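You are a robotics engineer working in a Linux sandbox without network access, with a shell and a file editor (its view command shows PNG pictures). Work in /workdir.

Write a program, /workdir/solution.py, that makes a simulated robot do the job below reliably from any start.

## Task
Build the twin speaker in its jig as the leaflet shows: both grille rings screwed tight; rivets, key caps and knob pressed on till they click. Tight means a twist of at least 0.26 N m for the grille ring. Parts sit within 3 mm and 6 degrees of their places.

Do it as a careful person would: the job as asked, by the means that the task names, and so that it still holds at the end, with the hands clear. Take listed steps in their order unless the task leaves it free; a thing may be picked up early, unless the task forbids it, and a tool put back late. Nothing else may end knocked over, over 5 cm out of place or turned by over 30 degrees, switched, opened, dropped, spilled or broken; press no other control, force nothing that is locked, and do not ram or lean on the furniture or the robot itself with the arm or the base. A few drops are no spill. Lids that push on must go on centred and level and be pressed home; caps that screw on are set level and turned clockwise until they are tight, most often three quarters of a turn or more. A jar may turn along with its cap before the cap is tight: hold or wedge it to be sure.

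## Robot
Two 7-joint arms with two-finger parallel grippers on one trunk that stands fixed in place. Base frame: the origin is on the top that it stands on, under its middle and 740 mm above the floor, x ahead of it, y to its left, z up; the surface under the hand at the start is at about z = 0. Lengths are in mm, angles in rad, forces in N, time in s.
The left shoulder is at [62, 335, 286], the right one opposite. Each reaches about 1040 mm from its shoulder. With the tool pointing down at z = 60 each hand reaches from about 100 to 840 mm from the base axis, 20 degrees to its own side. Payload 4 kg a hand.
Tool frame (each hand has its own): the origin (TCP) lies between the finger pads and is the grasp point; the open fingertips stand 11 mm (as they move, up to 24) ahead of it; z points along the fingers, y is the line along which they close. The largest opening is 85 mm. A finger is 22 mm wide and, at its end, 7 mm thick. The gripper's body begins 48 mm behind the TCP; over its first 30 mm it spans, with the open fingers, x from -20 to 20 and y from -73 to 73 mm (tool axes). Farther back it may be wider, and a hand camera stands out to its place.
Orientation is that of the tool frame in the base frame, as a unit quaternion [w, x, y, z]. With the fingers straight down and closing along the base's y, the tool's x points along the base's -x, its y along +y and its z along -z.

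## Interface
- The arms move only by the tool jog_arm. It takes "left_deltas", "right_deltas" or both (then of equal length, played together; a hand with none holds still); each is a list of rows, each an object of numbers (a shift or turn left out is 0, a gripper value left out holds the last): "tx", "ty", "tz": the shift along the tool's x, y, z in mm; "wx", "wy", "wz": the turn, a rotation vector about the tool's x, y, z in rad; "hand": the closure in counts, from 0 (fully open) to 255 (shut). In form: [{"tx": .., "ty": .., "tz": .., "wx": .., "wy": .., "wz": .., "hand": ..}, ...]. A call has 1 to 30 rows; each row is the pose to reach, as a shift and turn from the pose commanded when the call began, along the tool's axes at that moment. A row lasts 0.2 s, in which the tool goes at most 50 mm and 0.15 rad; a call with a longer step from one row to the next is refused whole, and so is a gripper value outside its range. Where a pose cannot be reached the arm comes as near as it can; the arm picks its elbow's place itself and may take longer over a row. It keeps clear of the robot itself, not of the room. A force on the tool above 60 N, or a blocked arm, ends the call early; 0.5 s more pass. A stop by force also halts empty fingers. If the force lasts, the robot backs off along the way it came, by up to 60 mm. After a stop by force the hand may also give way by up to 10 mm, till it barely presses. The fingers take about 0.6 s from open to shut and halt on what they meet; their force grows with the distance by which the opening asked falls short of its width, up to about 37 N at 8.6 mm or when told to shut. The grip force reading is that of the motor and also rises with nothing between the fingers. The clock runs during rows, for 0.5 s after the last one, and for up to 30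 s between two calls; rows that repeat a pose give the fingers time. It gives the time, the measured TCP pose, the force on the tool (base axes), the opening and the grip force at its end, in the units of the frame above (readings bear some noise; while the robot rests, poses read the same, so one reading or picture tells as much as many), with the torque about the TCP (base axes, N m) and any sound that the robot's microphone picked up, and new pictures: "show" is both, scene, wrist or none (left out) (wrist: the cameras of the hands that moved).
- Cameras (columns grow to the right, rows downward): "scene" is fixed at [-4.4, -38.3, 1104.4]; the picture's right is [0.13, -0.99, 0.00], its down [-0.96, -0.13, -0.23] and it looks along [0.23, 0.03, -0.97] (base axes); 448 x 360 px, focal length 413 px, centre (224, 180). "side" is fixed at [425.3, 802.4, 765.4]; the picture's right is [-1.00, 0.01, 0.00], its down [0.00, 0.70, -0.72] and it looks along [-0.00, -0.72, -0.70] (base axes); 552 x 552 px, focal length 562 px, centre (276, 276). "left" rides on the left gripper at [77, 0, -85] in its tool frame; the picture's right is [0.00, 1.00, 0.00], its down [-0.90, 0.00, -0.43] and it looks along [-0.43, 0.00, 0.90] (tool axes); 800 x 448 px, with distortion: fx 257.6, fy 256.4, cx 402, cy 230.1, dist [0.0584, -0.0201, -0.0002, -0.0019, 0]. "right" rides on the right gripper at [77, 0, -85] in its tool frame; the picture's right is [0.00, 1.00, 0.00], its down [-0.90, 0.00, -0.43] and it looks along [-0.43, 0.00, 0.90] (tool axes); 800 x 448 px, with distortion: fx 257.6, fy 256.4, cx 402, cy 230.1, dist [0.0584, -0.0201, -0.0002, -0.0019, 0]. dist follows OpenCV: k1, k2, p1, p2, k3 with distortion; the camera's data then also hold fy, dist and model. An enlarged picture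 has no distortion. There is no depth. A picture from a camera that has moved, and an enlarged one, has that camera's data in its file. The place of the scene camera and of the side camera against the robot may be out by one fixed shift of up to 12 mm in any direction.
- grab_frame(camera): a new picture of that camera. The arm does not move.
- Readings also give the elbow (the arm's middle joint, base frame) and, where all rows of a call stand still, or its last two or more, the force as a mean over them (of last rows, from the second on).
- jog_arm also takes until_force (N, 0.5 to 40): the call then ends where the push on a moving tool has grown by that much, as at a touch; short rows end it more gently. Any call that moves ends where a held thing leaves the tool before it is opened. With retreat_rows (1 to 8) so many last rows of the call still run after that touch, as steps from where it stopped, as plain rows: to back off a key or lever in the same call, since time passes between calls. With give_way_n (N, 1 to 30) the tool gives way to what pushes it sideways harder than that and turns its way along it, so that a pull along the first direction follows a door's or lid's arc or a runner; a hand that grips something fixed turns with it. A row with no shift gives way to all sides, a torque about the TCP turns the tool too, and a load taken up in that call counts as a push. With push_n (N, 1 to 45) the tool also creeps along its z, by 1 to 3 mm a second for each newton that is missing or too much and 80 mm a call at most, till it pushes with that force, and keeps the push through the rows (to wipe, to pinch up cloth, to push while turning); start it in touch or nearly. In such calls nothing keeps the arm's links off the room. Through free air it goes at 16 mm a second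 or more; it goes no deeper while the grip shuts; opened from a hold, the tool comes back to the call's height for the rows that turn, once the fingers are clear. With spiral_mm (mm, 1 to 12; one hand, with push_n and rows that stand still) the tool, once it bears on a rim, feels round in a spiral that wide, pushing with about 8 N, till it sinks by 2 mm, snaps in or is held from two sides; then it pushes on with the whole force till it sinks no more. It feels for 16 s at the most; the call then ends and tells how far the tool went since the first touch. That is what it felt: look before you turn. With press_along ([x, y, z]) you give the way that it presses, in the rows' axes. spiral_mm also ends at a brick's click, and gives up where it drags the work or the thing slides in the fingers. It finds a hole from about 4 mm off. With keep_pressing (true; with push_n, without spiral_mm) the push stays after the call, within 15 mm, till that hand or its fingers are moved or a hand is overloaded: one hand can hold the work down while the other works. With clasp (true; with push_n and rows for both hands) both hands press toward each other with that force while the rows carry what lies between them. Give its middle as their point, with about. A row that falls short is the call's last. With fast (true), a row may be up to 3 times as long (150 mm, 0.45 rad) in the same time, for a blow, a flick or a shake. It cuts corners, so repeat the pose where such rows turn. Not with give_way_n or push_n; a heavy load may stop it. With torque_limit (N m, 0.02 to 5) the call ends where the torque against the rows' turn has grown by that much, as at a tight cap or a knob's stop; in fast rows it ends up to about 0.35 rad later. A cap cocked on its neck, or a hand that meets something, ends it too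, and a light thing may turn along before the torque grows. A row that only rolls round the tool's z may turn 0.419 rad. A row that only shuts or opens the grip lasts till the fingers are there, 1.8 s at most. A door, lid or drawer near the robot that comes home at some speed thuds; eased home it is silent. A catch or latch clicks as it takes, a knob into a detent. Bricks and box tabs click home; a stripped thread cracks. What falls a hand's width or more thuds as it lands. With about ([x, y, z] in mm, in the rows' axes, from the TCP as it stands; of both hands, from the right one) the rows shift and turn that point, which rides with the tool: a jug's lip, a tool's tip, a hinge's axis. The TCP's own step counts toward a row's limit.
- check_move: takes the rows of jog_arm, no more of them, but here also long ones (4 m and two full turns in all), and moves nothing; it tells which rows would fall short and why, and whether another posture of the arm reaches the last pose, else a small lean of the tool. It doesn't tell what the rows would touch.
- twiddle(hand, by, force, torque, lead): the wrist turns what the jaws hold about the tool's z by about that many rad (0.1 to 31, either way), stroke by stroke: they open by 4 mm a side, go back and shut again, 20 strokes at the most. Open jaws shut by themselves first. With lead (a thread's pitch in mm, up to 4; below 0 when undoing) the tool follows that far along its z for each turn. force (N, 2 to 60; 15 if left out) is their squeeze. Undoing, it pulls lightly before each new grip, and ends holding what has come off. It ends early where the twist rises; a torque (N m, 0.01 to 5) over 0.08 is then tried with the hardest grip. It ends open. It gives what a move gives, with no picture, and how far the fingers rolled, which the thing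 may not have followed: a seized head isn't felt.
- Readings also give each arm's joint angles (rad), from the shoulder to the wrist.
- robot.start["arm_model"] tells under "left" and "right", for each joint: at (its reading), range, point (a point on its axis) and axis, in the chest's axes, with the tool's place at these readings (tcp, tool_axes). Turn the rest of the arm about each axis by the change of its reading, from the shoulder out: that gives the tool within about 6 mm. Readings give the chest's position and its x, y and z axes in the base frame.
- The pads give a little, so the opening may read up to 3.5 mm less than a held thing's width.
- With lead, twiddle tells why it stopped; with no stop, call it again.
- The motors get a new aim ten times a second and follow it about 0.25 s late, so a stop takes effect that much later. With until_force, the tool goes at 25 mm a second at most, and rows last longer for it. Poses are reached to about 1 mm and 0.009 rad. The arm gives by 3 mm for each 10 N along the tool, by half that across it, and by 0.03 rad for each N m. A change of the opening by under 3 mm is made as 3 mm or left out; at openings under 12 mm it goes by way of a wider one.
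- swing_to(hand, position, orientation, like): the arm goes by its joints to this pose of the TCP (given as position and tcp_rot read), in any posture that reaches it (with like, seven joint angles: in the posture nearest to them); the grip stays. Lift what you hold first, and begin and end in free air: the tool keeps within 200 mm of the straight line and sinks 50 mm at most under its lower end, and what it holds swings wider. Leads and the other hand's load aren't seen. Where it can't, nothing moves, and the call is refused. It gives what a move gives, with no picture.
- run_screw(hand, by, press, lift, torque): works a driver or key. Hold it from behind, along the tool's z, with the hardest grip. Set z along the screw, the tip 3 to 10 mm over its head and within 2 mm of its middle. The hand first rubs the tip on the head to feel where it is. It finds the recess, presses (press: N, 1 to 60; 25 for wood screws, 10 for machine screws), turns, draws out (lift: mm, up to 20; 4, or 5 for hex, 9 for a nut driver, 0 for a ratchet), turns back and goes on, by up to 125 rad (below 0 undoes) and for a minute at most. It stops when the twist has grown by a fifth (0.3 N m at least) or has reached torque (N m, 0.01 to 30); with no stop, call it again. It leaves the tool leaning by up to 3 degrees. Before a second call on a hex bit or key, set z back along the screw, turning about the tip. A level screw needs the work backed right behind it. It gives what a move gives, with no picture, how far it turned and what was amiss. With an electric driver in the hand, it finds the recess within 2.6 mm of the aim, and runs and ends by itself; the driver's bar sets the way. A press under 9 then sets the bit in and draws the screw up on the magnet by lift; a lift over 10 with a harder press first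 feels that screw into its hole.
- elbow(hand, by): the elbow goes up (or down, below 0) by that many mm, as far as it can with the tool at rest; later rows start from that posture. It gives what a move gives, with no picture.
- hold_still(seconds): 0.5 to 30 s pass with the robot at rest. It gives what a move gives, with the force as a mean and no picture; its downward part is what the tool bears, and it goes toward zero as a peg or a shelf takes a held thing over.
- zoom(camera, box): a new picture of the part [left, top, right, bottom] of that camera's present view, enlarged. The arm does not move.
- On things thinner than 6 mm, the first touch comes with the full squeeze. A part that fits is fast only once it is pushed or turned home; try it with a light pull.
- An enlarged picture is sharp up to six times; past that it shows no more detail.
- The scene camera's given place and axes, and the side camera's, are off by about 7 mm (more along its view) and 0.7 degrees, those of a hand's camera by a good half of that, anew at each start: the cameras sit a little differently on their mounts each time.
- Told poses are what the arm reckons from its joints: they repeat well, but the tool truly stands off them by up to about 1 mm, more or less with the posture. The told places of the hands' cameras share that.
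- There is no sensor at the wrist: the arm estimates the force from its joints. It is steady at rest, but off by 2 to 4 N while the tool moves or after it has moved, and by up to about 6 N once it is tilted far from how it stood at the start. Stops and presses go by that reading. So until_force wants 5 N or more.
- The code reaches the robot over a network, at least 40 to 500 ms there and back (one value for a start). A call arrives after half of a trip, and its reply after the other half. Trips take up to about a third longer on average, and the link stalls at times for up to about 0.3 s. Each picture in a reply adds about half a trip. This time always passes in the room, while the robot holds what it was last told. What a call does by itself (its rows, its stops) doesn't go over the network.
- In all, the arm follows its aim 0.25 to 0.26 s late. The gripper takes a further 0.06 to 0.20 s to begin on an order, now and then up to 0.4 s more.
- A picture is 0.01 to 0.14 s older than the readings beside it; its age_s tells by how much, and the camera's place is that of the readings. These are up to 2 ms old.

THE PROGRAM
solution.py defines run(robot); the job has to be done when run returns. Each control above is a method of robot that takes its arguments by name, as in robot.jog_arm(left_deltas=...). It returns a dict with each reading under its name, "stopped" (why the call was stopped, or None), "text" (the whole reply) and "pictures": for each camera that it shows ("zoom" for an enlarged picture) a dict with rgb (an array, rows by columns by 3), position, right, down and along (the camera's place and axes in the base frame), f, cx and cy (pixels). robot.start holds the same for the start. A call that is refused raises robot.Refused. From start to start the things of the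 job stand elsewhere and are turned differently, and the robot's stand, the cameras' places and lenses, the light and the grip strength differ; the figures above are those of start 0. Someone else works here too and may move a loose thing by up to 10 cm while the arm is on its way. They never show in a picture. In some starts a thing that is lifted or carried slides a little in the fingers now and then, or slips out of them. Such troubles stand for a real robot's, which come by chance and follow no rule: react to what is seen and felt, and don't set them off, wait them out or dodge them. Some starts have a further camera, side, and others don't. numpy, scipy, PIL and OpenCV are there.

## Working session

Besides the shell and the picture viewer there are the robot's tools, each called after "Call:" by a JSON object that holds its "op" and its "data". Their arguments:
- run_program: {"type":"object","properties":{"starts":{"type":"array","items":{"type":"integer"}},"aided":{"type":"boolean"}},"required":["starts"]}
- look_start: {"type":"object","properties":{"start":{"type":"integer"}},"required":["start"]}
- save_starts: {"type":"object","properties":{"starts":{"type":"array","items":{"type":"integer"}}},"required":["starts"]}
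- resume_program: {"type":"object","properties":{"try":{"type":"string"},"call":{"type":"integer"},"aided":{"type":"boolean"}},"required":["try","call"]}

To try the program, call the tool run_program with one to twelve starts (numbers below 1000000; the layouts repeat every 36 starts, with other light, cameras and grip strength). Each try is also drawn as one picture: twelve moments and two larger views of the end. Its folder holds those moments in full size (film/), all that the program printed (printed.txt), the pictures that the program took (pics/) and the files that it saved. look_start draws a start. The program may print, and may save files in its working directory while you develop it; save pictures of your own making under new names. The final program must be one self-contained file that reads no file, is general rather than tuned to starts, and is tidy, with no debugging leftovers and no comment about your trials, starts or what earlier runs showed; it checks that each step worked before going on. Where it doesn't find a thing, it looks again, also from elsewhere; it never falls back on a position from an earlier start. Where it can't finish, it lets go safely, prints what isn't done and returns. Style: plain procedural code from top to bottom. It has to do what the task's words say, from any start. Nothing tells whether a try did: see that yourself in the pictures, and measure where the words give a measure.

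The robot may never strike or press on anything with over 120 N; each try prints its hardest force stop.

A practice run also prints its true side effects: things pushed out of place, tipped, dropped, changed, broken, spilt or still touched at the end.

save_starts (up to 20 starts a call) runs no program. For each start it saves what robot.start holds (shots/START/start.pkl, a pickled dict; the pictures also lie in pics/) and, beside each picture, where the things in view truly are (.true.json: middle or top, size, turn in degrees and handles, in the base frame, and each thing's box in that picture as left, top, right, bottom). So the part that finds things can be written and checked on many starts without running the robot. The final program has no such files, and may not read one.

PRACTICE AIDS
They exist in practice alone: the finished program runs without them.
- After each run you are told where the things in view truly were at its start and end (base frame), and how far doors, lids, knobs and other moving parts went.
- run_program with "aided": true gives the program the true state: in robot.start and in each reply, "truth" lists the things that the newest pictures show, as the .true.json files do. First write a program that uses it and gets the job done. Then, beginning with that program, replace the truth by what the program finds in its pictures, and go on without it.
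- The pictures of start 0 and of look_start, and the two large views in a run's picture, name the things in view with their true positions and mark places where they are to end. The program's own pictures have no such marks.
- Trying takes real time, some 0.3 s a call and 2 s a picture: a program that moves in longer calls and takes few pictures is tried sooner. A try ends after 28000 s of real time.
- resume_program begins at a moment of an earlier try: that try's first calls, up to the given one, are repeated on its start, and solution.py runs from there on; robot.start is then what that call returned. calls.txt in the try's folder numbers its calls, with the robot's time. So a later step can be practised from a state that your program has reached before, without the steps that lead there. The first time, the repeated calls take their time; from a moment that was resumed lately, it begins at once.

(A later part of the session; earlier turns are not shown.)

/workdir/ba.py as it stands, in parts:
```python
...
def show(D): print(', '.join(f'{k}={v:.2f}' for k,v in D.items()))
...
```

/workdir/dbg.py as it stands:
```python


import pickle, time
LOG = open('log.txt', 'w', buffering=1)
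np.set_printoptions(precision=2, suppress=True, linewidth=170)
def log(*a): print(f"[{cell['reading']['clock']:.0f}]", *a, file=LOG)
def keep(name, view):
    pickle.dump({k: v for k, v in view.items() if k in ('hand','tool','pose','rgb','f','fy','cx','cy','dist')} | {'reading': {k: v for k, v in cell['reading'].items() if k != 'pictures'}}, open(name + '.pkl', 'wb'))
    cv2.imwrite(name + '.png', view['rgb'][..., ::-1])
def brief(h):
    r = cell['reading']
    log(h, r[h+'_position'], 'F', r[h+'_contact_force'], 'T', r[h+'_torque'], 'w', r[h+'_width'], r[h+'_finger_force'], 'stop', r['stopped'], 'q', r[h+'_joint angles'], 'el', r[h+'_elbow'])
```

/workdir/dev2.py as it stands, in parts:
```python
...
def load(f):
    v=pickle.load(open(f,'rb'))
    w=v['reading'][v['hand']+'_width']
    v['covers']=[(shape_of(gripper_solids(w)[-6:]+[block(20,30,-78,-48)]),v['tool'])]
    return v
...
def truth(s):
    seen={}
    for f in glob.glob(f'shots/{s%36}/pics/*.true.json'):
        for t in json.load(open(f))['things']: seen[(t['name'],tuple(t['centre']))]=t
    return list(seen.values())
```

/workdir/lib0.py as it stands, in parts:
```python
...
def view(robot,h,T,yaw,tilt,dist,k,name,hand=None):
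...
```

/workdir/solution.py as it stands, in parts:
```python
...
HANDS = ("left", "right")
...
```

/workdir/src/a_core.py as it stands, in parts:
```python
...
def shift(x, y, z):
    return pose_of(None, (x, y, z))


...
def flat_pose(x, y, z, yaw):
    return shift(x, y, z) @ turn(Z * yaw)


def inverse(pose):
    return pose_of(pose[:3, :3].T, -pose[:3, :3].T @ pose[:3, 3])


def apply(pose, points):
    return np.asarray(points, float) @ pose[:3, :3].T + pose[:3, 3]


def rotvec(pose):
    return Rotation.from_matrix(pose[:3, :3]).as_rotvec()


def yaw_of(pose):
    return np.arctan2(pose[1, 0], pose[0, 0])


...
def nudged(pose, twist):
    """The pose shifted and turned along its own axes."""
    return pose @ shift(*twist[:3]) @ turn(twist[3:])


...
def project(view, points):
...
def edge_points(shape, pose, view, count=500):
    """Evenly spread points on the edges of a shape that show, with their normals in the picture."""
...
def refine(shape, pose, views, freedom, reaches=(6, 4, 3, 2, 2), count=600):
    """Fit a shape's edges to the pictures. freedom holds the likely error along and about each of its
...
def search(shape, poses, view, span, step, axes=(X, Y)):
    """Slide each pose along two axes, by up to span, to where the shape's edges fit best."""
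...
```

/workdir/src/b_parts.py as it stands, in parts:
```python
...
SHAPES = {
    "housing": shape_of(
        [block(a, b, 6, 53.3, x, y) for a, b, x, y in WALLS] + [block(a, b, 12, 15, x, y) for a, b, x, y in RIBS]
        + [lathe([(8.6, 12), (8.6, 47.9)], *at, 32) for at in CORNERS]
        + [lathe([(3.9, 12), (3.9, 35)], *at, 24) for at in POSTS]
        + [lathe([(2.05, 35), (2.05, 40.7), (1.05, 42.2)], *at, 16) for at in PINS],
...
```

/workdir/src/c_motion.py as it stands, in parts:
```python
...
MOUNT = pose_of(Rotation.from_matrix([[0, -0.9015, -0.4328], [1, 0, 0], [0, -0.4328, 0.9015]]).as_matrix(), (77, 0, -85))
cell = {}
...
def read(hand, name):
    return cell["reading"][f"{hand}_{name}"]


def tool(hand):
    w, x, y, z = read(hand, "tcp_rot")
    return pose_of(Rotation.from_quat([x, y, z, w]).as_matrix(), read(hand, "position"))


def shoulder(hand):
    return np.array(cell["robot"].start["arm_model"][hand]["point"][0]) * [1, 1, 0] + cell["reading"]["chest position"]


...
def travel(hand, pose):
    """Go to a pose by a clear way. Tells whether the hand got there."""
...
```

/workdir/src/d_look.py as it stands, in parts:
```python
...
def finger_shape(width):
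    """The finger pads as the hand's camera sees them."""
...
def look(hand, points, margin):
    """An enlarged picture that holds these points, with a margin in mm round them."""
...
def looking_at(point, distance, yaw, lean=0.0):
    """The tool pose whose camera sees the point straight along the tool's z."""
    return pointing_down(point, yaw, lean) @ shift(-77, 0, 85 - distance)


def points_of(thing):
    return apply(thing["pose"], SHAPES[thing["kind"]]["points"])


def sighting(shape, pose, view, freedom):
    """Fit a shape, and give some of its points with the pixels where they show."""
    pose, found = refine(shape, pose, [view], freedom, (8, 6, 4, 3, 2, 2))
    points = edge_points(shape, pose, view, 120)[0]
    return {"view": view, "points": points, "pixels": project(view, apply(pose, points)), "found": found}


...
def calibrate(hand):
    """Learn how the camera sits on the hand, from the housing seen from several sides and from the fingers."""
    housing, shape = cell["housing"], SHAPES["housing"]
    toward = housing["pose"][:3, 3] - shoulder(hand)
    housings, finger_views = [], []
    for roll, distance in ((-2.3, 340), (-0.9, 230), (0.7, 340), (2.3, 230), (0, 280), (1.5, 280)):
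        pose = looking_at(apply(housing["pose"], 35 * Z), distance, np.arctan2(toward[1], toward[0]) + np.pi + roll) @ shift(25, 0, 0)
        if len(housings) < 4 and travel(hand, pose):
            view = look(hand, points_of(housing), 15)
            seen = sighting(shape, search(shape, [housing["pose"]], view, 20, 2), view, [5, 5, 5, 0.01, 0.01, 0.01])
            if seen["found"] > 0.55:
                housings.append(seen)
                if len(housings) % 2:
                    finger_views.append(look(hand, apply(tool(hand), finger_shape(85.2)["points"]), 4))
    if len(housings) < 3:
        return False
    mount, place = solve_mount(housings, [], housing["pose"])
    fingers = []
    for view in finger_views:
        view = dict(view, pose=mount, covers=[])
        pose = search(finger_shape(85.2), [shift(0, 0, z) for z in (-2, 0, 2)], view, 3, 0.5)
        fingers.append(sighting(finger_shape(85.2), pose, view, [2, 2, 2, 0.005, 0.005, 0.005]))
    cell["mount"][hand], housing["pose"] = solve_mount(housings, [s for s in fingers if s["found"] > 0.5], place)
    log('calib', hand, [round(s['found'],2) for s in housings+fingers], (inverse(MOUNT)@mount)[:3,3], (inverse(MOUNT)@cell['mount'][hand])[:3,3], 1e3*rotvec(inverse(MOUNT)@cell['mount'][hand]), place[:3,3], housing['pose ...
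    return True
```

```bash
cd /workdir && cat > t6.py <<'EOF'
from dev2 import *
for s in range(36):
    T=truth(s); out=[]
    for t in T:
        c=np.array(t['centre'])
        d=min(np.hypot(c[0]-60,c[1]-330),np.hypot(c[0]-60,c[1]+330)); p=np.hypot(c[0],c[1])
        if t['tilt']>5: out.append(f"{t['name'].split()[-1]} tilt{t['tilt']}")
        if d<150: out.append(f"{t['name'].split()[-1]} base{d:.0f}")
        if p<135: out.append(f"{t['name'].split()[-1]} post{p:.0f}")
    st=pickle.load(open(f'shots/{s}/start.pkl','rb'))
    print(s,len(T),[int(st['pictures'][h]['rgb'][:200].mean()) for h in HANDS],'; '.join(out))
EOF
python3 t6.py; sed -i "s/            seen = sighting(shape, search/            keep(f'c_{hand}{roll}', view)  #DBG\n            seen = sighting(shape, search/; s/    if len(housings) < 3:/    [keep(f'f_{hand}{k}', v) for k, v in enumerate(finger_views)]  #DBG\n    if len(housings) < 3:/; s/if seen\[\"found\"\] > 0.55/if seen[\"found\"] > 0.3/" src/d_look.py; cat src/*.py dbg.py x2.py > solution.py
```

```text
0 16 [87, 73] rivet tilt180; rivet tilt180; rivet tilt180; rivet tilt180; rivet base139
1 16 [106, 101] pad base135; rivet tilt180; rivet tilt180; rivet tilt180; rivet tilt180
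2 16 [114, 123] pack base126; rivet tilt180; rivet tilt180; rivet tilt180; rivet tilt180
3 16 [97, 103] pad base150; board post114; rivet tilt180; rivet tilt180; rivet tilt180; rivet tilt180; cap post107
4 16 [93, 95] pad base110; rivet tilt180; rivet tilt107; rivet tilt92; rivet tilt180
5 16 [130, 102] driver post130; rivet tilt180; rivet tilt180; rivet tilt180; rivet tilt180
6 16 [112, 94] pad base103; rivet tilt92; rivet tilt180; rivet tilt180; rivet tilt180
7 16 [100, 89] pack base148; rivet tilt180; rivet tilt180; rivet tilt180; rivet tilt180
8 16 [111, 92] rivet tilt180; rivet tilt180; rivet tilt180; rivet tilt180
9 16 [97, 84] pad base117; ring base120; rivet tilt180; rivet tilt180; rivet tilt180; rivet tilt180
10 16 [92, 96] pack base113; rivet tilt180; rivet tilt180; rivet tilt180; rivet tilt180
11 16 [94, 74] pad base136; rivet tilt180; rivet tilt180; rivet tilt180; rivet tilt180
12 16 [84, 86] rivet tilt180; rivet tilt180; rivet tilt180; rivet tilt180; rivet base118
13 0 [98, 89] 
14 16 [99, 79] pack base114; rivet tilt180; rivet tilt180; rivet tilt180; rivet tilt180
15 16 [86, 88] pad base121; ring post118; rivet tilt180; rivet tilt180; rivet tilt180; rivet tilt180
16 16 [96, 73] pad base133; ring post127; rivet tilt180; rivet tilt180; rivet tilt180; rivet tilt180; rivet post134
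17 16 [125, 92] driver base113; rivet tilt180; rivet tilt180; rivet tilt92; rivet tilt180
18 16 [84, 74] pad base138; driver base130; rivet tilt180; rivet tilt107; rivet tilt180; rivet tilt180
19 16 [91, 74] pad base136; rivet tilt180; rivet tilt180; rivet tilt180; rivet tilt180
20 16 [101, 97] rivet tilt180; rivet tilt180; rivet tilt180; rivet tilt180
21 16 [101, 96] pack base107; rivet tilt180; rivet tilt180; rivet tilt180; rivet tilt180
22 16 [127, 96] pack base138; pad base146; ring post110; rivet tilt180; rivet tilt180; rivet tilt180; rivet tilt180
23 16 [117, 106] pack base120; driver base119; rivet tilt180; rivet tilt180; rivet tilt180; rivet tilt180
24 16 [120, 87] pad base127; ring base144; rivet tilt180; rivet tilt180; rivet tilt180; rivet tilt180
25 16 [92, 82] rivet tilt180; rivet tilt180; rivet tilt180; rivet tilt180
26 16 [103, 85] pad base124; rivet tilt180; rivet tilt180; rivet tilt180; rivet tilt180
27 16 [81, 74] pad post123; rivet tilt180; rivet tilt180; rivet tilt180; rivet tilt180
28 16 [108, 87] pad base106; ring base149; rivet tilt180; rivet tilt180; rivet tilt180; rivet tilt180
29 16 [101, 102] rivet tilt180; rivet tilt180; rivet tilt180; rivet tilt107
30 16 [85, 102] pad base101; rivet tilt180; rivet tilt180; rivet tilt180; rivet tilt180
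31 16 [119, 86] pad base134; rivet tilt180; rivet tilt180; rivet tilt180; rivet tilt180; rivet base102
32 16 [114, 122] driver base133; rivet tilt180; rivet tilt180; rivet tilt180; rivet tilt180
33 16 [108, 90] pad base112; rivet tilt180; rivet tilt180; rivet tilt180; rivet tilt180; rivet base137
34 16 [88, 63] pack base102; rivet tilt180; rivet tilt180; rivet tilt180; rivet tilt180
35 16 [106, 84] pack base135; pad base106; rivet tilt180; rivet tilt180; rivet tilt180; rivet tilt180
```

Call:
{"op": "run_program", "data": {"starts": [0,4,6,17,18,22,31,34]}}

```text
start 0: the program ran to its end; ended at 113 s after 42 calls; force stops 0; side effects: none; picture: runs/012_start0/film.png
truly, at the start (base frame, mm): battery pack middle [297.0, 313.0, 10.0], turned -171.0 degrees; felt pad middle [266.0, 193.0, 8.0], turned -100.0 degrees; felt pad middle [294.0, 420.0, 8.0], turned -179.0 degrees; amplifier board middle [450.0, 133.0, 15.0], turned -14.0 degrees; front panel middle [546.0, 370.0, 7.0], turned 32.0 degrees; speaker driver middle [417.0, -44.0, 17.0], turned -75.0 degrees; speaker driver middle [500.0, -112.0, 17.0], turned -98.0 degrees; grille ring middle [557.0, -287.0, 10.0], turned -39.0 degrees; grille ring middle [406.0, -303.0, 10.0], turned -127.0 degrees; push rivet middle [390.0, -213.0, 12.0], turned -45.0 degrees; push rivet middle [516.0, -182.0, 12.0], turned -54.0 degrees; push rivet middle [567.0, -392.0, 12.0], turned -92.0 degrees; push rivet middle [199.0, -321.0, 12.0], turned 57.0 degrees; red key cap middle [479.0, -234.0, 6.0], turned -27.0 degrees; white key cap middle [503.0, 59.0, 6.0], turned 39.0 degrees; yellow key cap middle [244.0, -188.0, 6.0], turned -67.0 degrees
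truly, at the end (base frame, mm): battery pack middle [297.0, 313.0, 10.0], turned -171.0 degrees; felt pad middle [266.0, 193.0, 8.0], turned -100.0 degrees; felt pad middle [294.0, 420.0, 8.0], turned -179.0 degrees; amplifier board middle [450.0, 133.0, 15.0], turned -14.0 degrees; front panel middle [546.0, 370.0, 7.0], turned 32.0 degrees; speaker driver middle [417.0, -44.0, 17.0], turned -75.0 degrees; speaker driver middle [500.0, -112.0, 17.0], turned -98.0 degrees; grille ring middle [557.0, -287.0, 10.0], turned -39.0 degrees; grille ring middle [406.0, -303.0, 10.0], turned -127.0 degrees; push rivet middle [390.0, -213.0, 12.0], turned -45.0 degrees; push rivet middle [516.0, -182.0, 12.0], turned -54.0 degrees; push rivet middle [567.0, -392.0, 12.0], turned -92.0 degrees; push rivet middle [199.0, -321.0, 12.0], turned 57.0 degrees; red key cap middle [479.0, -234.0, 6.0], turned -27.0 degrees; white key cap middle [503.0, 59.0, 6.0], turned 39.0 degrees; yellow key cap middle [244.0, -188.0, 6.0], turned -67.0 degrees

start 4: the program ran to its end; ended at 108 s after 42 calls; force stops 0; side effects: none; picture: runs/012_start4/film.png
truly, at the start (base frame, mm): battery pack middle [120.0, 154.0, 10.0], turned 6.0 degrees; felt pad middle [327.0, 236.0, 8.0], turned -76.0 degrees; felt pad middle [151.0, 392.0, 8.0], turned -81.0 degrees; amplifier board middle [441.0, 181.0, 15.0], turned -147.0 degrees; front panel middle [445.0, 396.0, 7.0], turned -11.0 degrees; speaker driver middle [343.0, -284.0, 17.0], turned -62.0 degrees; speaker driver middle [607.0, -310.0, 17.0], turned 155.0 degrees; grille ring middle [254.0, -143.0, 10.0], turned 11.0 degrees; grille ring middle [368.0, -152.0, 10.0], turned 39.0 degrees; push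 rivet middle [532.0, 159.0, 12.0], turned 57.0 degrees; push rivet middle [235.0, 53.0, 10.0], turned -158.0 degrees; push rivet middle [393.0, -37.0, 7.0], turned 2.0 degrees; push rivet middle [451.0, -232.0, 12.0], turned 156.0 degrees; red key cap middle [109.0, -146.0, 6.0], turned -21.0 degrees; white key cap middle [368.0, -350.0, 6.0], turned -116.0 degrees; yellow key cap middle [183.0, 82.0, 6.0], turned 55.0 degrees
truly, at the end (base frame, mm): battery pack middle [120.0, 154.0, 10.0], turned 6.0 degrees; felt pad middle [327.0, 236.0, 8.0], turned -76.0 degrees; felt pad middle [151.0, 392.0, 8.0], turned -81.0 degrees; amplifier board middle [441.0, 181.0, 15.0], turned -147.0 degrees; front panel middle [445.0, 396.0, 7.0], turned -11.0 degrees; speaker driver middle [343.0, -284.0, 17.0], turned -62.0 degrees; speaker driver middle [607.0, -310.0, 17.0], turned 155.0 degrees; grille ring middle [254.0, -143.0, 10.0], turned 11.0 degrees; grille ring middle [368.0, -152.0, 10.0], turned 39.0 degrees; push rivet middle [532.0, 159.0, 12.0], turned 57.0 degrees; push rivet middle [235.0, 53.0, 10.0], turned -158.0 degrees; push rivet middle [393.0, -37.0, 7.0], turned 2.0 degrees; push rivet middle [451.0, -232.0, 12.0], turned 156.0 degrees; red key cap middle [109.0, -146.0, 6.0], turned -21.0 degrees; white key cap middle [368.0, -350.0, 6.0], turned -116.0 degrees; yellow key cap middle [183.0, 82.0, 6.0], turned 55.0 degrees

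start 6: the program ran to its end; ended at 105 s after 42 calls; force stops 0; side effects: none; picture: runs/012_start6/film.png
truly, at the start (base frame, mm): battery pack middle [327.0, 303.0, 10.0], turned 153.0 degrees; felt pad middle [163.0, 334.0, 8.0], turned -110.0 degrees; felt pad middle [217.0, 426.0, 8.0], turned -50.0 degrees; amplifier board middle [492.0, 210.0, 15.0], turned -56.0 degrees; front panel middle [433.0, 408.0, 7.0], turned -90.0 degrees; speaker driver middle [293.0, -193.0, 17.0], turned 175.0 degrees; speaker driver middle [225.0, -181.0, 17.0], turned -93.0 degrees; grille ring middle [322.0, -306.0, 10.0], turned -123.0 degrees; grille ring middle [245.0, -84.0, 10.0], turned -46.0 degrees; push rivet middle [224.0, 164.0, 7.0], turned 44.0 degrees; push rivet middle [619.0, -234.0, 12.0], turned -10.0 degrees; push rivet middle [420.0, 169.0, 12.0], turned 69.0 degrees; push rivet middle [486.0, -255.0, 12.0], turned 15.0 degrees; red key cap middle [523.0, 1.0, 6.0], turned 121.0 degrees; white key cap middle [495.0, -74.0, 6.0], turned -179.0 degrees; yellow key cap middle [412.0, 104.0, 6.0], turned -93.0 degrees
truly, at the end (base frame, mm): battery pack middle [327.0, 303.0, 10.0], turned 153.0 degrees; felt pad middle [163.0, 334.0, 8.0], turned -110.0 degrees; felt pad middle [217.0, 426.0, 8.0], turned -50.0 degrees; amplifier board middle [492.0, 210.0, 15.0], turned -56.0 degrees; front panel middle [433.0, 408.0, 7.0], turned -90.0 degrees; speaker driver middle [293.0, -193.0, 17.0], turned 175.0 degrees; speaker driver middle [225.0, -181.0, 17.0], turned -93.0 degrees; grille ring middle [322.0, -306.0, 10.0], turned -123.0 degrees; grille ring middle [245.0, -84.0, 10.0], turned -46.0 degrees; push rivet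 middle [224.0, 164.0, 7.0], turned 44.0 degrees; push rivet middle [619.0, -234.0, 12.0], turned -10.0 degrees; push rivet middle [420.0, 169.0, 12.0], turned 69.0 degrees; push rivet middle [486.0, -255.0, 12.0], turned 15.0 degrees; red key cap middle [523.0, 1.0, 6.0], turned 121.0 degrees; white key cap middle [495.0, -74.0, 6.0], turned -179.0 degrees; yellow key cap middle [412.0, 104.0, 6.0], turned -93.0 degrees

start 17: the program ran to its end; ended at 102 s after 42 calls; force stops 0; side effects: none; picture: runs/012_start17/film.png
truly, at the start (base frame, mm): battery pack middle [163.0, -21.0, 10.0], turned -123.0 degrees; felt pad middle [497.0, 271.0, 8.0], turned 152.0 degrees; felt pad middle [126.0, 518.0, 8.0], turned -58.0 degrees; amplifier board middle [499.0, 151.0, 15.0], turned 137.0 degrees; front panel middle [415.0, 447.0, 7.0], turned 81.0 degrees; speaker driver middle [401.0, -47.0, 17.0], turned 174.0 degrees; speaker driver middle [144.0, -254.0, 17.0], turned 136.0 degrees; grille ring middle [571.0, -281.0, 10.0], turned 177.0 degrees; grille ring middle [257.0, -221.0, 10.0], turned -37.0 degrees; push rivet middle [496.0, 14.0, 12.0], turned 100.0 degrees; push rivet middle [151.0, 98.0, 12.0], turned 148.0 degrees; push rivet middle [393.0, 228.0, 7.0], turned 40.0 degrees; push rivet middle [434.0, -140.0, 12.0], turned -40.0 degrees; red key cap middle [199.0, -103.0, 6.0], turned -85.0 degrees; white key cap middle [491.0, -196.0, 6.0], turned 130.0 degrees; yellow key cap middle [199.0, 163.0, 6.0], turned 125.0 degrees
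truly, at the end (base frame, mm): battery pack middle [163.0, -21.0, 10.0], turned -123.0 degrees; felt pad middle [497.0, 271.0, 8.0], turned 152.0 degrees; felt pad middle [126.0, 518.0, 8.0], turned -58.0 degrees; amplifier board middle [499.0, 151.0, 15.0], turned 137.0 degrees; front panel middle [415.0, 447.0, 7.0], turned 81.0 degrees; speaker driver middle [401.0, -47.0, 17.0], turned 174.0 degrees; speaker driver middle [144.0, -254.0, 17.0], turned 136.0 degrees; grille ring middle [571.0, -281.0, 10.0], turned 177.0 degrees; grille ring middle [257.0, -221.0, 10.0], turned -37.0 degrees; push rivet middle [496.0, 14.0, 12.0], turned 100.0 degrees; push rivet middle [151.0, 98.0, 12.0], turned 148.0 degrees; push rivet middle [393.0, 228.0, 7.0], turned 40.0 degrees; push rivet middle [434.0, -140.0, 12.0], turned -40.0 degrees; red key cap middle [199.0, -103.0, 6.0], turned -85.0 degrees; white key cap middle [491.0, -196.0, 6.0], turned 130.0 degrees; yellow key cap middle [199.0, 163.0, 6.0], turned 125.0 degrees

start 18: the program ran to its end; ended at 107 s after 42 calls; force stops 0; side effects: none; picture: runs/012_start18/film.png
truly, at the start (base frame, mm): battery pack middle [236.0, 245.0, 10.0], turned 84.0 degrees; felt pad middle [195.0, 360.0, 8.0], turned -110.0 degrees; felt pad middle [270.0, 364.0, 8.0], turned -84.0 degrees; amplifier board middle [448.0, 102.0, 15.0], turned 51.0 degrees; front panel middle [390.0, 295.0, 7.0], turned 92.0 degrees; speaker driver middle [190.0, -332.0, 17.0], turned 58.0 degrees; speaker driver middle [295.0, -187.0, 17.0], turned -90.0 degrees; grille ring middle [328.0, -471.0, 10.0], turned 65.0 degrees; grille ring middle [363.0, -313.0, 10.0], turned 160.0 degrees; push rivet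 middle [509.0, -126.0, 12.0], turned 125.0 degrees; push rivet middle [292.0, 135.0, 9.0], turned 101.0 degrees; push rivet middle [525.0, 16.0, 12.0], turned 11.0 degrees; push rivet middle [511.0, -314.0, 12.0], turned 154.0 degrees; red key cap middle [541.0, -401.0, 6.0], turned 97.0 degrees; white key cap middle [97.0, -168.0, 6.0], turned -130.0 degrees; yellow key cap middle [316.0, -249.0, 6.0], turned -1.0 degrees
truly, at the end (base frame, mm): battery pack middle [236.0, 245.0, 10.0], turned 84.0 degrees; felt pad middle [195.0, 360.0, 8.0], turned -110.0 degrees; felt pad middle [270.0, 364.0, 8.0], turned -84.0 degrees; amplifier board middle [448.0, 102.0, 15.0], turned 51.0 degrees; front panel middle [390.0, 295.0, 7.0], turned 92.0 degrees; speaker driver middle [190.0, -332.0, 17.0], turned 58.0 degrees; speaker driver middle [295.0, -187.0, 17.0], turned -90.0 degrees; grille ring middle [328.0, -471.0, 10.0], turned 65.0 degrees; grille ring middle [363.0, -313.0, 10.0], turned 160.0 degrees; push rivet middle [509.0, -126.0, 12.0], turned 125.0 degrees; push rivet middle [292.0, 135.0, 9.0], turned 101.0 degrees; push rivet middle [525.0, 16.0, 12.0], turned 11.0 degrees; push rivet middle [511.0, -314.0, 12.0], turned 154.0 degrees; red key cap middle [541.0, -401.0, 6.0], turned 97.0 degrees; white key cap middle [97.0, -168.0, 6.0], turned -130.0 degrees; yellow key cap middle [316.0, -249.0, 6.0], turned -1.0 degrees

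start 22: the program ran to its end; ended at 104 s after 42 calls; force stops 0; side effects: none; picture: runs/012_start22/film.png
truly, at the start (base frame, mm): battery pack middle [148.0, 224.0, 10.0], turned 9.0 degrees; felt pad middle [198.0, 379.0, 8.0], turned 67.0 degrees; felt pad middle [336.0, 307.0, 8.0], turned -78.0 degrees; amplifier board middle [439.0, 162.0, 15.0], turned -124.0 degrees; front panel middle [442.0, 474.0, 7.0], turned -137.0 degrees; speaker driver middle [212.0, -224.0, 17.0], turned 73.0 degrees; speaker driver middle [108.0, 115.0, 17.0], turned 42.0 degrees; grille ring middle [323.0, -274.0, 10.0], turned 70.0 degrees; grille ring middle [92.0, -61.0, 10.0], turned -75.0 degrees; push rivet middle [443.0, 332.0, 12.0], turned 151.0 degrees; push rivet middle [361.0, 106.0, 12.0], turned 65.0 degrees; push rivet middle [359.0, -198.0, 12.0], turned 1.0 degrees; push rivet middle [324.0, -76.0, 12.0], turned 98.0 degrees; red key cap middle [164.0, -62.0, 6.0], turned -139.0 degrees; white key cap middle [442.0, 30.0, 6.0], turned -170.0 degrees; yellow key cap middle [352.0, 5.0, 6.0], turned -109.0 degrees
truly, at the end (base frame, mm): battery pack middle [148.0, 224.0, 10.0], turned 9.0 degrees; felt pad middle [198.0, 379.0, 8.0], turned 67.0 degrees; felt pad middle [336.0, 307.0, 8.0], turned -78.0 degrees; amplifier board middle [439.0, 162.0, 15.0], turned -124.0 degrees; front panel middle [442.0, 474.0, 7.0], turned -137.0 degrees; speaker driver middle [212.0, -224.0, 17.0], turned 73.0 degrees; speaker driver middle [108.0, 115.0, 17.0], turned 42.0 degrees; grille ring middle [323.0, -274.0, 10.0], turned 70.0 degrees; grille ring middle [92.0, -61.0, 10.0], turned -75.0 degrees; push rivet middle [443.0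, 332.0, 12.0], turned 151.0 degrees; push rivet middle [361.0, 106.0, 12.0], turned 65.0 degrees; push rivet middle [359.0, -198.0, 12.0], turned 1.0 degrees; push rivet middle [324.0, -76.0, 12.0], turned 98.0 degrees; red key cap middle [164.0, -62.0, 6.0], turned -139.0 degrees; white key cap middle [442.0, 30.0, 6.0], turned -170.0 degrees; yellow key cap middle [352.0, 5.0, 6.0], turned -109.0 degrees

start 31: the program ran to its end; ended at 121 s after 42 calls; force stops 0; side effects: none; picture: runs/012_start31/film.png
truly, at the start (base frame, mm): battery pack middle [181.0, 216.0, 10.0], turned 148.0 degrees; felt pad middle [271.0, 192.0, 8.0], turned 94.0 degrees; felt pad middle [133.0, 442.0, 8.0], turned -142.0 degrees; amplifier board middle [489.0, 92.0, 15.0], turned -93.0 degrees; front panel middle [445.0, 301.0, 7.0], turned -63.0 degrees; speaker driver middle [510.0, -192.0, 17.0], turned -98.0 degrees; speaker driver middle [257.0, -303.0, 17.0], turned -135.0 degrees; grille ring middle [176.0, -49.0, 10.0], turned 155.0 degrees; grille ring middle [302.0, -442.0, 10.0], turned 104.0 degrees; push rivet middle [244.0, -214.0, 12.0], turned 162.0 degrees; push rivet middle [153.0, 40.0, 12.0], turned 164.0 degrees; push rivet middle [172.0, -181.0, 12.0], turned -146.0 degrees; push rivet middle [53.0, -228.0, 12.0], turned -150.0 degrees; red key cap middle [501.0, -368.0, 6.0], turned 179.0 degrees; white key cap middle [412.0, -15.0, 6.0], turned -123.0 degrees; yellow key cap middle [467.0, 7.0, 6.0], turned -87.0 degrees
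truly, at the end (base frame, mm): battery pack middle [181.0, 216.0, 10.0], turned 148.0 degrees; felt pad middle [271.0, 192.0, 8.0], turned 94.0 degrees; felt pad middle [133.0, 442.0, 8.0], turned -142.0 degrees; amplifier board middle [489.0, 92.0, 15.0], turned -93.0 degrees; front panel middle [445.0, 301.0, 7.0], turned -63.0 degrees; speaker driver middle [510.0, -192.0, 17.0], turned -98.0 degrees; speaker driver middle [257.0, -303.0, 17.0], turned -135.0 degrees; grille ring middle [176.0, -49.0, 10.0], turned 155.0 degrees; grille ring middle [302.0, -442.0, 10.0], turned 104.0 degrees; push rivet middle [244.0, -214.0, 12.0], turned 162.0 degrees; push rivet middle [153.0, 40.0, 12.0], turned 164.0 degrees; push rivet middle [172.0, -181.0, 12.0], turned -146.0 degrees; push rivet middle [53.0, -228.0, 12.0], turned -150.0 degrees; red key cap middle [501.0, -368.0, 6.0], turned 179.0 degrees; white key cap middle [412.0, -15.0, 6.0], turned -123.0 degrees; yellow key cap middle [467.0, 7.0, 6.0], turned -87.0 degrees

start 34: the program ran to its end; ended at 108 s after 42 calls; force stops 0; side effects: none; picture: runs/012_start34/film.png
truly, at the start (base frame, mm): battery pack middle [162.0, 326.0, 10.0], turned 46.0 degrees; felt pad middle [277.0, 398.0, 8.0], turned 130.0 degrees; felt pad middle [236.0, 523.0, 8.0], turned 160.0 degrees; amplifier board middle [437.0, 295.0, 15.0], turned -113.0 degrees; front panel middle [481.0, 448.0, 7.0], turned 12.0 degrees; speaker driver middle [414.0, -199.0, 17.0], turned 46.0 degrees; speaker driver middle [180.0, 9.0, 17.0], turned 107.0 degrees; grille ring middle [523.0, -171.0, 10.0], turned -170.0 degrees; grille ring middle [265.0, -273.0, 10.0], turned -29.0 degrees; push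 rivet middle [256.0, -133.0, 12.0], turned 46.0 degrees; push rivet middle [497.0, 215.0, 12.0], turned 20.0 degrees; push rivet middle [328.0, -81.0, 12.0], turned -127.0 degrees; push rivet middle [409.0, 178.0, 12.0], turned 121.0 degrees; red key cap middle [218.0, 196.0, 6.0], turned -174.0 degrees; white key cap middle [442.0, -73.0, 6.0], turned -21.0 degrees; yellow key cap middle [208.0, -187.0, 6.0], turned 118.0 degrees
truly, at the end (base frame, mm): battery pack middle [162.0, 326.0, 10.0], turned 46.0 degrees; felt pad middle [277.0, 398.0, 8.0], turned 130.0 degrees; felt pad middle [236.0, 523.0, 8.0], turned 160.0 degrees; amplifier board middle [437.0, 295.0, 15.0], turned -113.0 degrees; front panel middle [481.0, 448.0, 7.0], turned 12.0 degrees; speaker driver middle [414.0, -199.0, 17.0], turned 46.0 degrees; speaker driver middle [180.0, 9.0, 17.0], turned 107.0 degrees; grille ring middle [523.0, -171.0, 10.0], turned -170.0 degrees; grille ring middle [265.0, -273.0, 10.0], turned -29.0 degrees; push rivet middle [256.0, -133.0, 12.0], turned 46.0 degrees; push rivet middle [497.0, 215.0, 12.0], turned 20.0 degrees; push rivet middle [328.0, -81.0, 12.0], turned -127.0 degrees; push rivet middle [409.0, 178.0, 12.0], turned 121.0 degrees; red key cap middle [218.0, 196.0, 6.0], turned -174.0 degrees; white key cap middle [442.0, -73.0, 6.0], turned -21.0 degrees; yellow key cap middle [208.0, -187.0, 6.0], turned 118.0 degrees
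```

```bash
cd /workdir && grep -h calib runs/012_*/log.txt | sed 's/np.float64//g'
```

```text
[59] calib left [(0.57), (0.59), (0.83), (0.59), (0.69), (0.83)] [ 0.63 -3.41  2.33] [-0.16 -1.12  6.31] [ -0.43 -19.63   6.26] [310.09 -10.36   0.37] [310.1  -10.55  -1.9 ] -0.021297613932758617
[105] calib right [(0.89), (0.83), (0.9), (0.86), (0.88), (0.85)] [-3.37 -0.05 -2.08] [-2.09  0.79 -1.98] [14.39 -0.16 -3.24] [309.65 -10.44  -0.1 ] [309.64 -10.42   0.1 ] -0.0017873632037773094
[54] calib left [(0.88), (0.88), (0.81), (0.91), (0.85), (0.86)] [-0.15 -1.12 -2.8 ] [-0.35 -1.54 -3.54] [-1.48 -5.99 -2.  ] [309.89  89.64  -0.  ] [309.89  89.63   0.49] 9.221089739878079e-05
[95] calib right [(0.89), (0.87), (0.9), (0.89), (0.88), (0.89)] [-4.39 -3.8   2.62] [-4.07 -2.94  3.4 ] [-5.83  0.62  1.91] [309.78  89.84   0.16] [309.75  89.82  -0.28] 0.00312363993143647
[56] calib left [(0.83), (0.83), (0.88), (0.78), (0.91), (0.91)] [-2.44  2.67  3.32] [-3.19  3.69  3.24] [1.84 2.74 2.55] [310.06 -11.8    0.05] [310.06 -11.8    0.53] 0.003976158261164726
[100] calib right [(0.9), (0.84), (0.87), (0.81), (0.91), (0.9)] [-0.07 -3.27  0.29] [-0.57 -2.51  0.25] [ 4.02 -1.28 -3.3 ] [310.39 -10.02   0.12] [310.4  -10.01   0.43] -0.0019142969812063267
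[56] calib left [(0.89), (0.61), (0.86), (0.85), (0.9), (0.9)] [ 5.35 -1.02  3.92] [ 5.93 -0.4   4.99] [14.24 -1.21  3.46] [259.18  89.89   0.2 ] [259.15  89.84  -0.43] -0.0013796708815819454
[96] calib right [(0.87), (0.61), (0.91), (0.62), (0.95), (0.94)] [-6.9   1.46  4.52] [-2.21  0.39  7.01] [ 7.28 -3.88  4.32] [259.41  91.01   0.03] [259.41  91.05  -2.32] 0.0014042777949666808
[62] calib left [(0.89), (0.86), (0.87), (0.85), (0.89), (0.92)] [ 2.39 -1.82  4.1 ] [ 2.08 -1.21  4.52] [7.46 3.97 1.32] [309.52  -9.64   0.19] [309.52  -9.65   0.05] 0.00016585483488788607
[112] calib right [(0.92), (0.89), (0.91), (0.91), (0.9), (0.89)] [ 5.95 -4.02  1.56] [ 5.64 -3.69  1.64] [ 1.74  1.57 -1.63] [310.04 -10.19   0.13] [310.04 -10.19   0.16] -0.001936041015015805
[56] calib left [(0.85), (0.71), (0.84), (0.87), (0.9), (0.91)] [7.91 0.32 6.37] [6.02 1.03 7.05] [ 5.3  -1.3   3.87] [309.92 139.57   0.07] [309.85 139.53  -0.22] 1.270137236810354e-06
[101] calib right [(0.88), (0.85), (0.9), (0.87), (0.86), (0.86)] [ 2.84  4.04 -0.49] [ 2.03  4.85 -0.55] [ 5.94  2.8  -2.98] [309.77 140.43  -0.1 ] [309.75 140.44   0.29] -0.0016426903528018446
[57] calib left [(0.88), (0.87), (0.86), (0.92), (0.9), (0.89)] [ 5.12  1.37 -1.25] [ 4.28  1.55 -1.33] [ 6.56  1.98 -0.9 ] [309.69  39.31  -0.1 ] [309.71  39.32   0.01] -0.0013272818153504484
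[101] calib right [(0.9), (0.6), (0.91), (0.88), (0.9), (0.9)] [-4.48  0.47  5.  ] [-2.48 -0.25  5.5 ] [-0.97  1.47  2.37] [310.56  40.06   0.08] [310.57  40.12  -0.51] 0.00025225993763313374
[55] calib left [(0.86), (0.82), (0.83), (0.89), (0.85), (0.87)] [ 1.63 -4.05 -0.53] [ 0.39 -2.77 -0.75] [15.16  5.64 -2.94] [310.37  88.46   0.07] [310.38  88.49   0.71] -0.004211908122183799
[97] calib right [(0.9), (0.61), (0.91), (0.57), (0.69), (0.7)] [-1.87 -0.97  3.93] [-2.73 -3.05  3.76] [-2.33  9.21  0.9 ] [309.66  89.78   0.13] [309.64  89.78  -0.4 ] 0.008320728102338635
```

```bash
cd /workdir && python3 - <<'EOF'
s=open('src/d_look.py').read()
i=s.index('def sighting(')
s=s[:i]+'''def sighting(shape, poses, view, span, step, freedom):
    """Fit a shape, and give some of its points with the pixels where they show."""
    pose, found = refine(shape, search(shape, poses, view, span, step), [view], freedom, (6, 4, 3, 2, 2))
    points = edge_points(shape, pose, view, 120)[0]
    return {"view": view, "points": points, "pixels": project(view, apply(pose, points)), "found": found}


def solve_mount(housings, fingers, housing):
    """The camera's place on the hand, and the housing's, that explain the good sightings best."""
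    housings, fingers = ([s for s in group if s["found"] > 0.88 * max(t["found"] for t in group)] for group in (housings, fingers))

    def errors(x):
        mount, place = nudged(MOUNT, x[:6]), nudged(housing, [*x[6:9], 0, 0, x[9]])
        gaps = [project(dict(s["view"], pose=s["view"]["tool"] @ mount), apply(place, s["points"])) - s["pixels"] for s in housings]
        gaps += [project(dict(s["view"], pose=mount), s["points"]) - s["pixels"] for s in fingers]
        return np.r_[np.vstack(gaps).ravel(), x[:6] / [2, 2, 2, 0.004, 0.004, 0.004], 3 * place[2, 3]]

    x = least_squares(errors, np.zeros(10), x_scale=[1, 1, 1, 0.01, 0.01, 0.01, 1, 1, 1, 0.01], loss="soft_l1").x
    return nudged(MOUNT, x[:6]), nudged(housing, [*x[6:9], 0, 0, x[9]])


def fit_mount(housing_views, finger_views, housing):
    """Fit the housing and the fingers, coarsely and then finely. Also gives the worst share of edges found."""
    mount, pads = MOUNT, finger_shape(85.2)
    for span, steps in ((20, (-1, 0, 1)), (6, (0,)), (3, (0,))):
        poses = [housing @ flat_pose(0, 0, 6 * i, 0.02 * j) for i in steps for j in steps]
        housings = [sighting(SHAPES["housing"], poses, dict(view, pose=view["tool"] @ mount), span, max(span / 12, 0.75),
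                             [4, 4, 4, 0.007, 0.007, 0.01]) for view in housing_views]
        poses = [shift(0, 0, z) for z in np.arange(-4, 5) * span / 10]
        fingers = [sighting(pads, poses, dict(view, pose=mount, covers=[]), span / 2, max(span / 30, 0.3),
                            [2, 2, 2, 0.005, 0.005, 0.01]) for view in finger_views]
        mount, housing = solve_mount(housings, fingers, housing)
        log('calib', np.array([s['found'] for s in housings+fingers]), (inverse(MOUNT)@mount)[:3,3], 1e3*rotvec(inverse(MOUNT)@mount), housing[:3,3], round(1e3*yaw_of(housing),1))  #DBG
    return mount, housing, min(np.median([s["found"] for s in group]) for group in (housings, fingers))


def calibrate(hand):
    """Learn how the camera sits on the hand, from the housing seen from several sides and from the fingers."""
    housing = cell["housing"]
    toward = housing["pose"][:3, 3] - shoulder(hand)
    housing_views, finger_views = [], []
    for rolls in ((-2.3, -0.9, 0.7, 2.3), (1.5, 0, -1.5)):
        for k, roll in enumerate(rolls):
            pose = looking_at(apply(housing["pose"], 35 * Z), (340, 230)[k % 2], np.arctan2(toward[1], toward[0]) + np.pi + roll)
            if travel(hand, pose @ shift(25, 0, 0)):
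                housing_views.append(look(hand, points_of(housing), 15))
                if k % 2 == 0:
                    finger_views.append(look(hand, apply(tool(hand), finger_shape(85.2)["points"]), 4))
        if len(housing_views) >= 3 and finger_views:
            mount, pose, found = fit_mount(housing_views, finger_views, housing["pose"])
            if found > 0.7:
                cell["mount"][hand], housing["pose"] = mount, pose
                return True
    return False
'''
open('src/d_look.py','w').write(s)
EOF
echo "def log(*a): print(*a)" >> dev2.py
cat > t7.py <<'EOF'
import dev2
from dev2 import *
for s in (0,4,6,17,18,22,31,34):
    d=f'runs/012_start{s}'; _,H=pickle.load(open(d+'/cal.pkl','rb')); out={}
    for h in HANDS:
        t=time.time()
        hv=[load(f) for f in sorted(glob.glob(f'{d}/c_{h}*.pkl'))]; fv=[load(f) for f in sorted(glob.glob(f'{d}/f_{h}*.pkl'))]
        m,P,q=fit_mount(hv,fv,H['pose']@flat_pose(5,-6,0,.012)); out[h]=m
        print(s,h,round(time.time()-t,1))
    pickle.dump((out,P),open(f'cal{s}.pkl','wb'))
EOF
python3 t7.py
```

```text
calib [0.86 0.87 0.83 0.88 0.93 0.95] [-2.41 -1.52  8.31] [  0.39  -8.22 -13.81] [310.24 -10.16   0.31] 0.0
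calib [0.9  0.87 0.84 0.89 0.94 0.95] [-2.44 -1.51  8.31] [  0.39  -8.2  -14.31] [310.23 -10.16   0.27] 0.5
calib [0.9  0.87 0.84 0.89 0.94 0.95] [-2.45 -1.51  8.31] [  0.39  -8.19 -14.33] [310.23 -10.16   0.27] 0.5
0 left 4.2
calib [0.81 0.88 0.9  0.86 0.88 0.86] [-2.12  0.76 -1.98] [14.13  0.05 -3.47] [309.65 -10.41   0.15] -0.9
calib [0.83 0.87 0.88 0.87 0.87 0.84] [-2.15  0.84 -1.98] [14.85  0.15 -3.78] [309.63 -10.42   0.07] -0.2
calib [0.82 0.87 0.88 0.87 0.87 0.84] [-2.16  0.84 -1.99] [14.89  0.18 -3.81] [309.63 -10.42   0.08] -0.2
0 right 4.0
calib [0.87 0.88 0.86 0.9  0.91 0.9 ] [ 4.22  1.55 -1.35] [ 6.52  2.33 -1.33] [309.72  39.32   0.02] -1.0
calib [0.88 0.88 0.86 0.91 0.9  0.89] [ 4.18  1.56 -1.34] [ 6.66  2.55 -1.45] [309.71  39.34  -0.05] -0.6
calib [0.88 0.88 0.86 0.91 0.9  0.89] [ 4.18  1.56 -1.34] [ 6.66  2.58 -1.48] [309.7   39.35  -0.05] -0.6
4 left 3.8
calib [0.83 0.9  0.91 0.88 0.9  0.9 ] [-2.52 -0.24  5.48] [-0.79  2.34  3.1 ] [310.45  40.51   0.41] 0.4
calib [0.83 0.89 0.91 0.88 0.9  0.9 ] [-2.55 -0.24  5.49] [-0.83  2.51  3.01] [310.44  40.51   0.42] 0.5
calib [0.83 0.89 0.91 0.88 0.9  0.9 ] [-2.55 -0.25  5.49] [-0.83  2.53  2.99] [310.44  40.51   0.42] 0.6
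4 right 4.2
calib [0.83 0.83 0.81 0.88 0.84 0.86] [ 0.27 -2.78 -0.78] [14.87  6.27 -3.7 ] [310.38  88.47   0.89] -2.3
calib [0.83 0.85 0.83 0.89 0.85 0.87] [ 0.02 -2.76 -0.71] [15.4   7.69 -5.29] [310.34  88.53   0.73] -1.3
calib [0.82 0.85 0.84 0.88 0.85 0.87] [-0.01 -2.76 -0.71] [15.41  7.83 -5.44] [310.34  88.53   0.73] -1.1
6 left 4.2
calib [0.65 0.9  0.91 0.9  0.92 0.92] [-1.63 -5.26  8.61] [0.46 3.49 8.45] [309.58  89.78   0.13] 1.2
calib [0.89 0.91 0.9  0.89 0.92 0.93] [-1.54 -5.27  8.63] [0.25 2.78 8.71] [309.68  89.66   0.03] 0.4
calib [0.89 0.91 0.9  0.89 0.92 0.93] [-1.53 -5.27  8.63] [0.24 2.7  8.77] [309.68  89.66   0.03] 0.3
6 right 4.3
calib [0.88 0.88 0.81 0.91 0.85 0.86] [-0.43 -1.55 -3.53] [-1.48 -5.53 -2.45] [309.88  89.63   0.5 ] 0.5
calib [0.89 0.88 0.81 0.92 0.85 0.86] [-0.6  -1.68 -3.51] [-2.79 -4.3  -2.94] [310.19  89.84   0.45] 1.6
calib [0.88 0.88 0.8  0.92 0.85 0.86] [-0.63 -1.68 -3.51] [-2.82 -4.14 -3.06] [310.19  89.85   0.45] 1.7
17 left 4.1
calib [0.87 0.9  0.92 0.89 0.89 0.9 ] [-3.93 -2.92  3.38] [-5.64 -0.2   2.72] [309.77  89.82  -0.22] 2.1
calib [0.88 0.89 0.9  0.9  0.88 0.89] [-3.94 -2.95  3.4 ] [-5.92 -0.15  2.67] [309.76  89.82  -0.25] 2.3
calib [0.88 0.9  0.89 0.9  0.88 0.89] [-3.94 -2.96  3.4 ] [-5.94 -0.13  2.65] [309.76  89.82  -0.26] 2.3
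17 right 4.1
calib [0.83 0.82 0.89 0.77 0.9  0.91] [-3.16  3.68  3.24] [1.7  2.56 2.71] [310.06 -11.8    0.65] 3.9
calib [0.83 0.83 0.89 0.8  0.9  0.91] [-3.17  3.69  3.23] [1.84 2.63 2.78] [310.05 -11.8    0.56] 3.7
calib [0.83 0.83 0.89 0.81 0.9  0.91] [-3.17  3.69  3.23] [1.85 2.62 2.79] [310.05 -11.8    0.56] 3.7
18 left 3.8
calib [0.84 0.9  0.87 0.81 0.91 0.9 ] [-0.76 -2.52  0.25] [ 3.93 -0.15 -4.3 ] [310.4 -10.    0.4] -1.5
calib [0.84 0.9  0.87 0.81 0.91 0.89] [-0.76 -2.5   0.25] [ 4.12 -0.18 -4.36] [310.41 -10.01   0.45] -1.0
calib [0.84 0.9  0.87 0.81 0.91 0.89] [-0.76 -2.5   0.25] [ 4.13 -0.18 -4.36] [310.41 -10.01   0.45] -1.0
18 right 4.0
calib [0.85 0.88 0.86 0.86 0.89 0.9 ] [ 6.16 -0.39  5.02] [14.05 -2.46  5.05] [259.23  89.79   0.04] -3.8
calib [0.86 0.89 0.88 0.87 0.89 0.9 ] [ 6.18 -0.37  5.03] [14.26 -2.56  5.21] [259.19  89.81   0.07] -3.4
calib [0.86 0.89 0.88 0.87 0.89 0.9 ] [ 6.18 -0.37  5.03] [14.27 -2.58  5.24] [259.19  89.81   0.07] -3.5
22 left 3.8
calib [0.85 0.87 0.91 0.88 0.94 0.94] [-2.2   0.41  7.02] [ 7.54 -2.64  6.69] [259.39  90.88   0.15] 1.5
calib [0.84 0.86 0.91 0.88 0.94 0.94] [-2.09  0.45  7.  ] [ 7.9  -3.28  7.39] [259.39  90.87   0.18] 0.5
calib [0.84 0.87 0.91 0.88 0.94 0.94] [-2.06  0.45  7.  ] [ 7.91 -3.41  7.51] [259.39  90.87   0.18] 0.3
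22 right 4.0
calib [0.86 0.89 0.86 0.85 0.89 0.91] [ 2.12 -1.21  4.52] [7.36 3.7  1.54] [309.53  -9.64   0.15] -0.1
calib [0.88 0.89 0.87 0.88 0.89 0.92] [ 2.1  -1.2   4.53] [7.52 3.9  1.5 ] [309.51  -9.64   0.1 ] 0.0
calib [0.88 0.89 0.87 0.88 0.89 0.92] [ 2.1  -1.2   4.52] [7.53 3.91 1.49] [309.51  -9.64   0.1 ] 0.0
31 left 3.8
calib [0.89 0.92 0.91 0.91 0.9  0.89] [ 5.54 -3.71  1.64] [ 1.65  2.1  -2.19] [310.04 -10.2    0.23] -1.7
calib [0.9  0.92 0.91 0.91 0.9  0.89] [ 5.47 -3.7   1.63] [ 1.74  2.52 -2.56] [310.04 -10.19   0.19] -0.9
calib [0.89 0.92 0.91 0.91 0.9  0.89] [ 5.46 -3.7   1.63] [ 1.74  2.6  -2.63] [310.04 -10.19   0.19] -0.9
31 right 4.1
calib [0.92 0.85 0.84 0.85 0.9  0.9 ] [6.07 1.03 7.05] [ 5.29 -1.65  4.11] [309.84 139.59   0.16] 0.1
calib [0.91 0.87 0.85 0.86 0.9  0.91] [6.09 1.05 7.05] [ 5.43 -1.75  4.26] [309.83 139.59   0.15] -0.3
calib [0.91 0.87 0.85 0.86 0.9  0.91] [6.09 1.05 7.05] [ 5.43 -1.75  4.26] [309.83 139.59   0.15] -0.3
34 left 4.0
calib [0.85 0.88 0.9  0.87 0.86 0.86] [ 1.91  4.84 -0.55] [ 5.83  3.53 -3.69] [309.75 140.45   0.31] -1.1
calib [0.85 0.88 0.89 0.86 0.86 0.86] [ 1.83  4.86 -0.55] [ 6.11  3.98 -4.15] [309.76 140.44   0.27] -0.4
calib [0.85 0.88 0.89 0.86 0.86 0.86] [ 1.82  4.86 -0.55] [ 6.12  4.04 -4.21] [309.76 140.44   0.27] -0.3
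34 right 4.2
```

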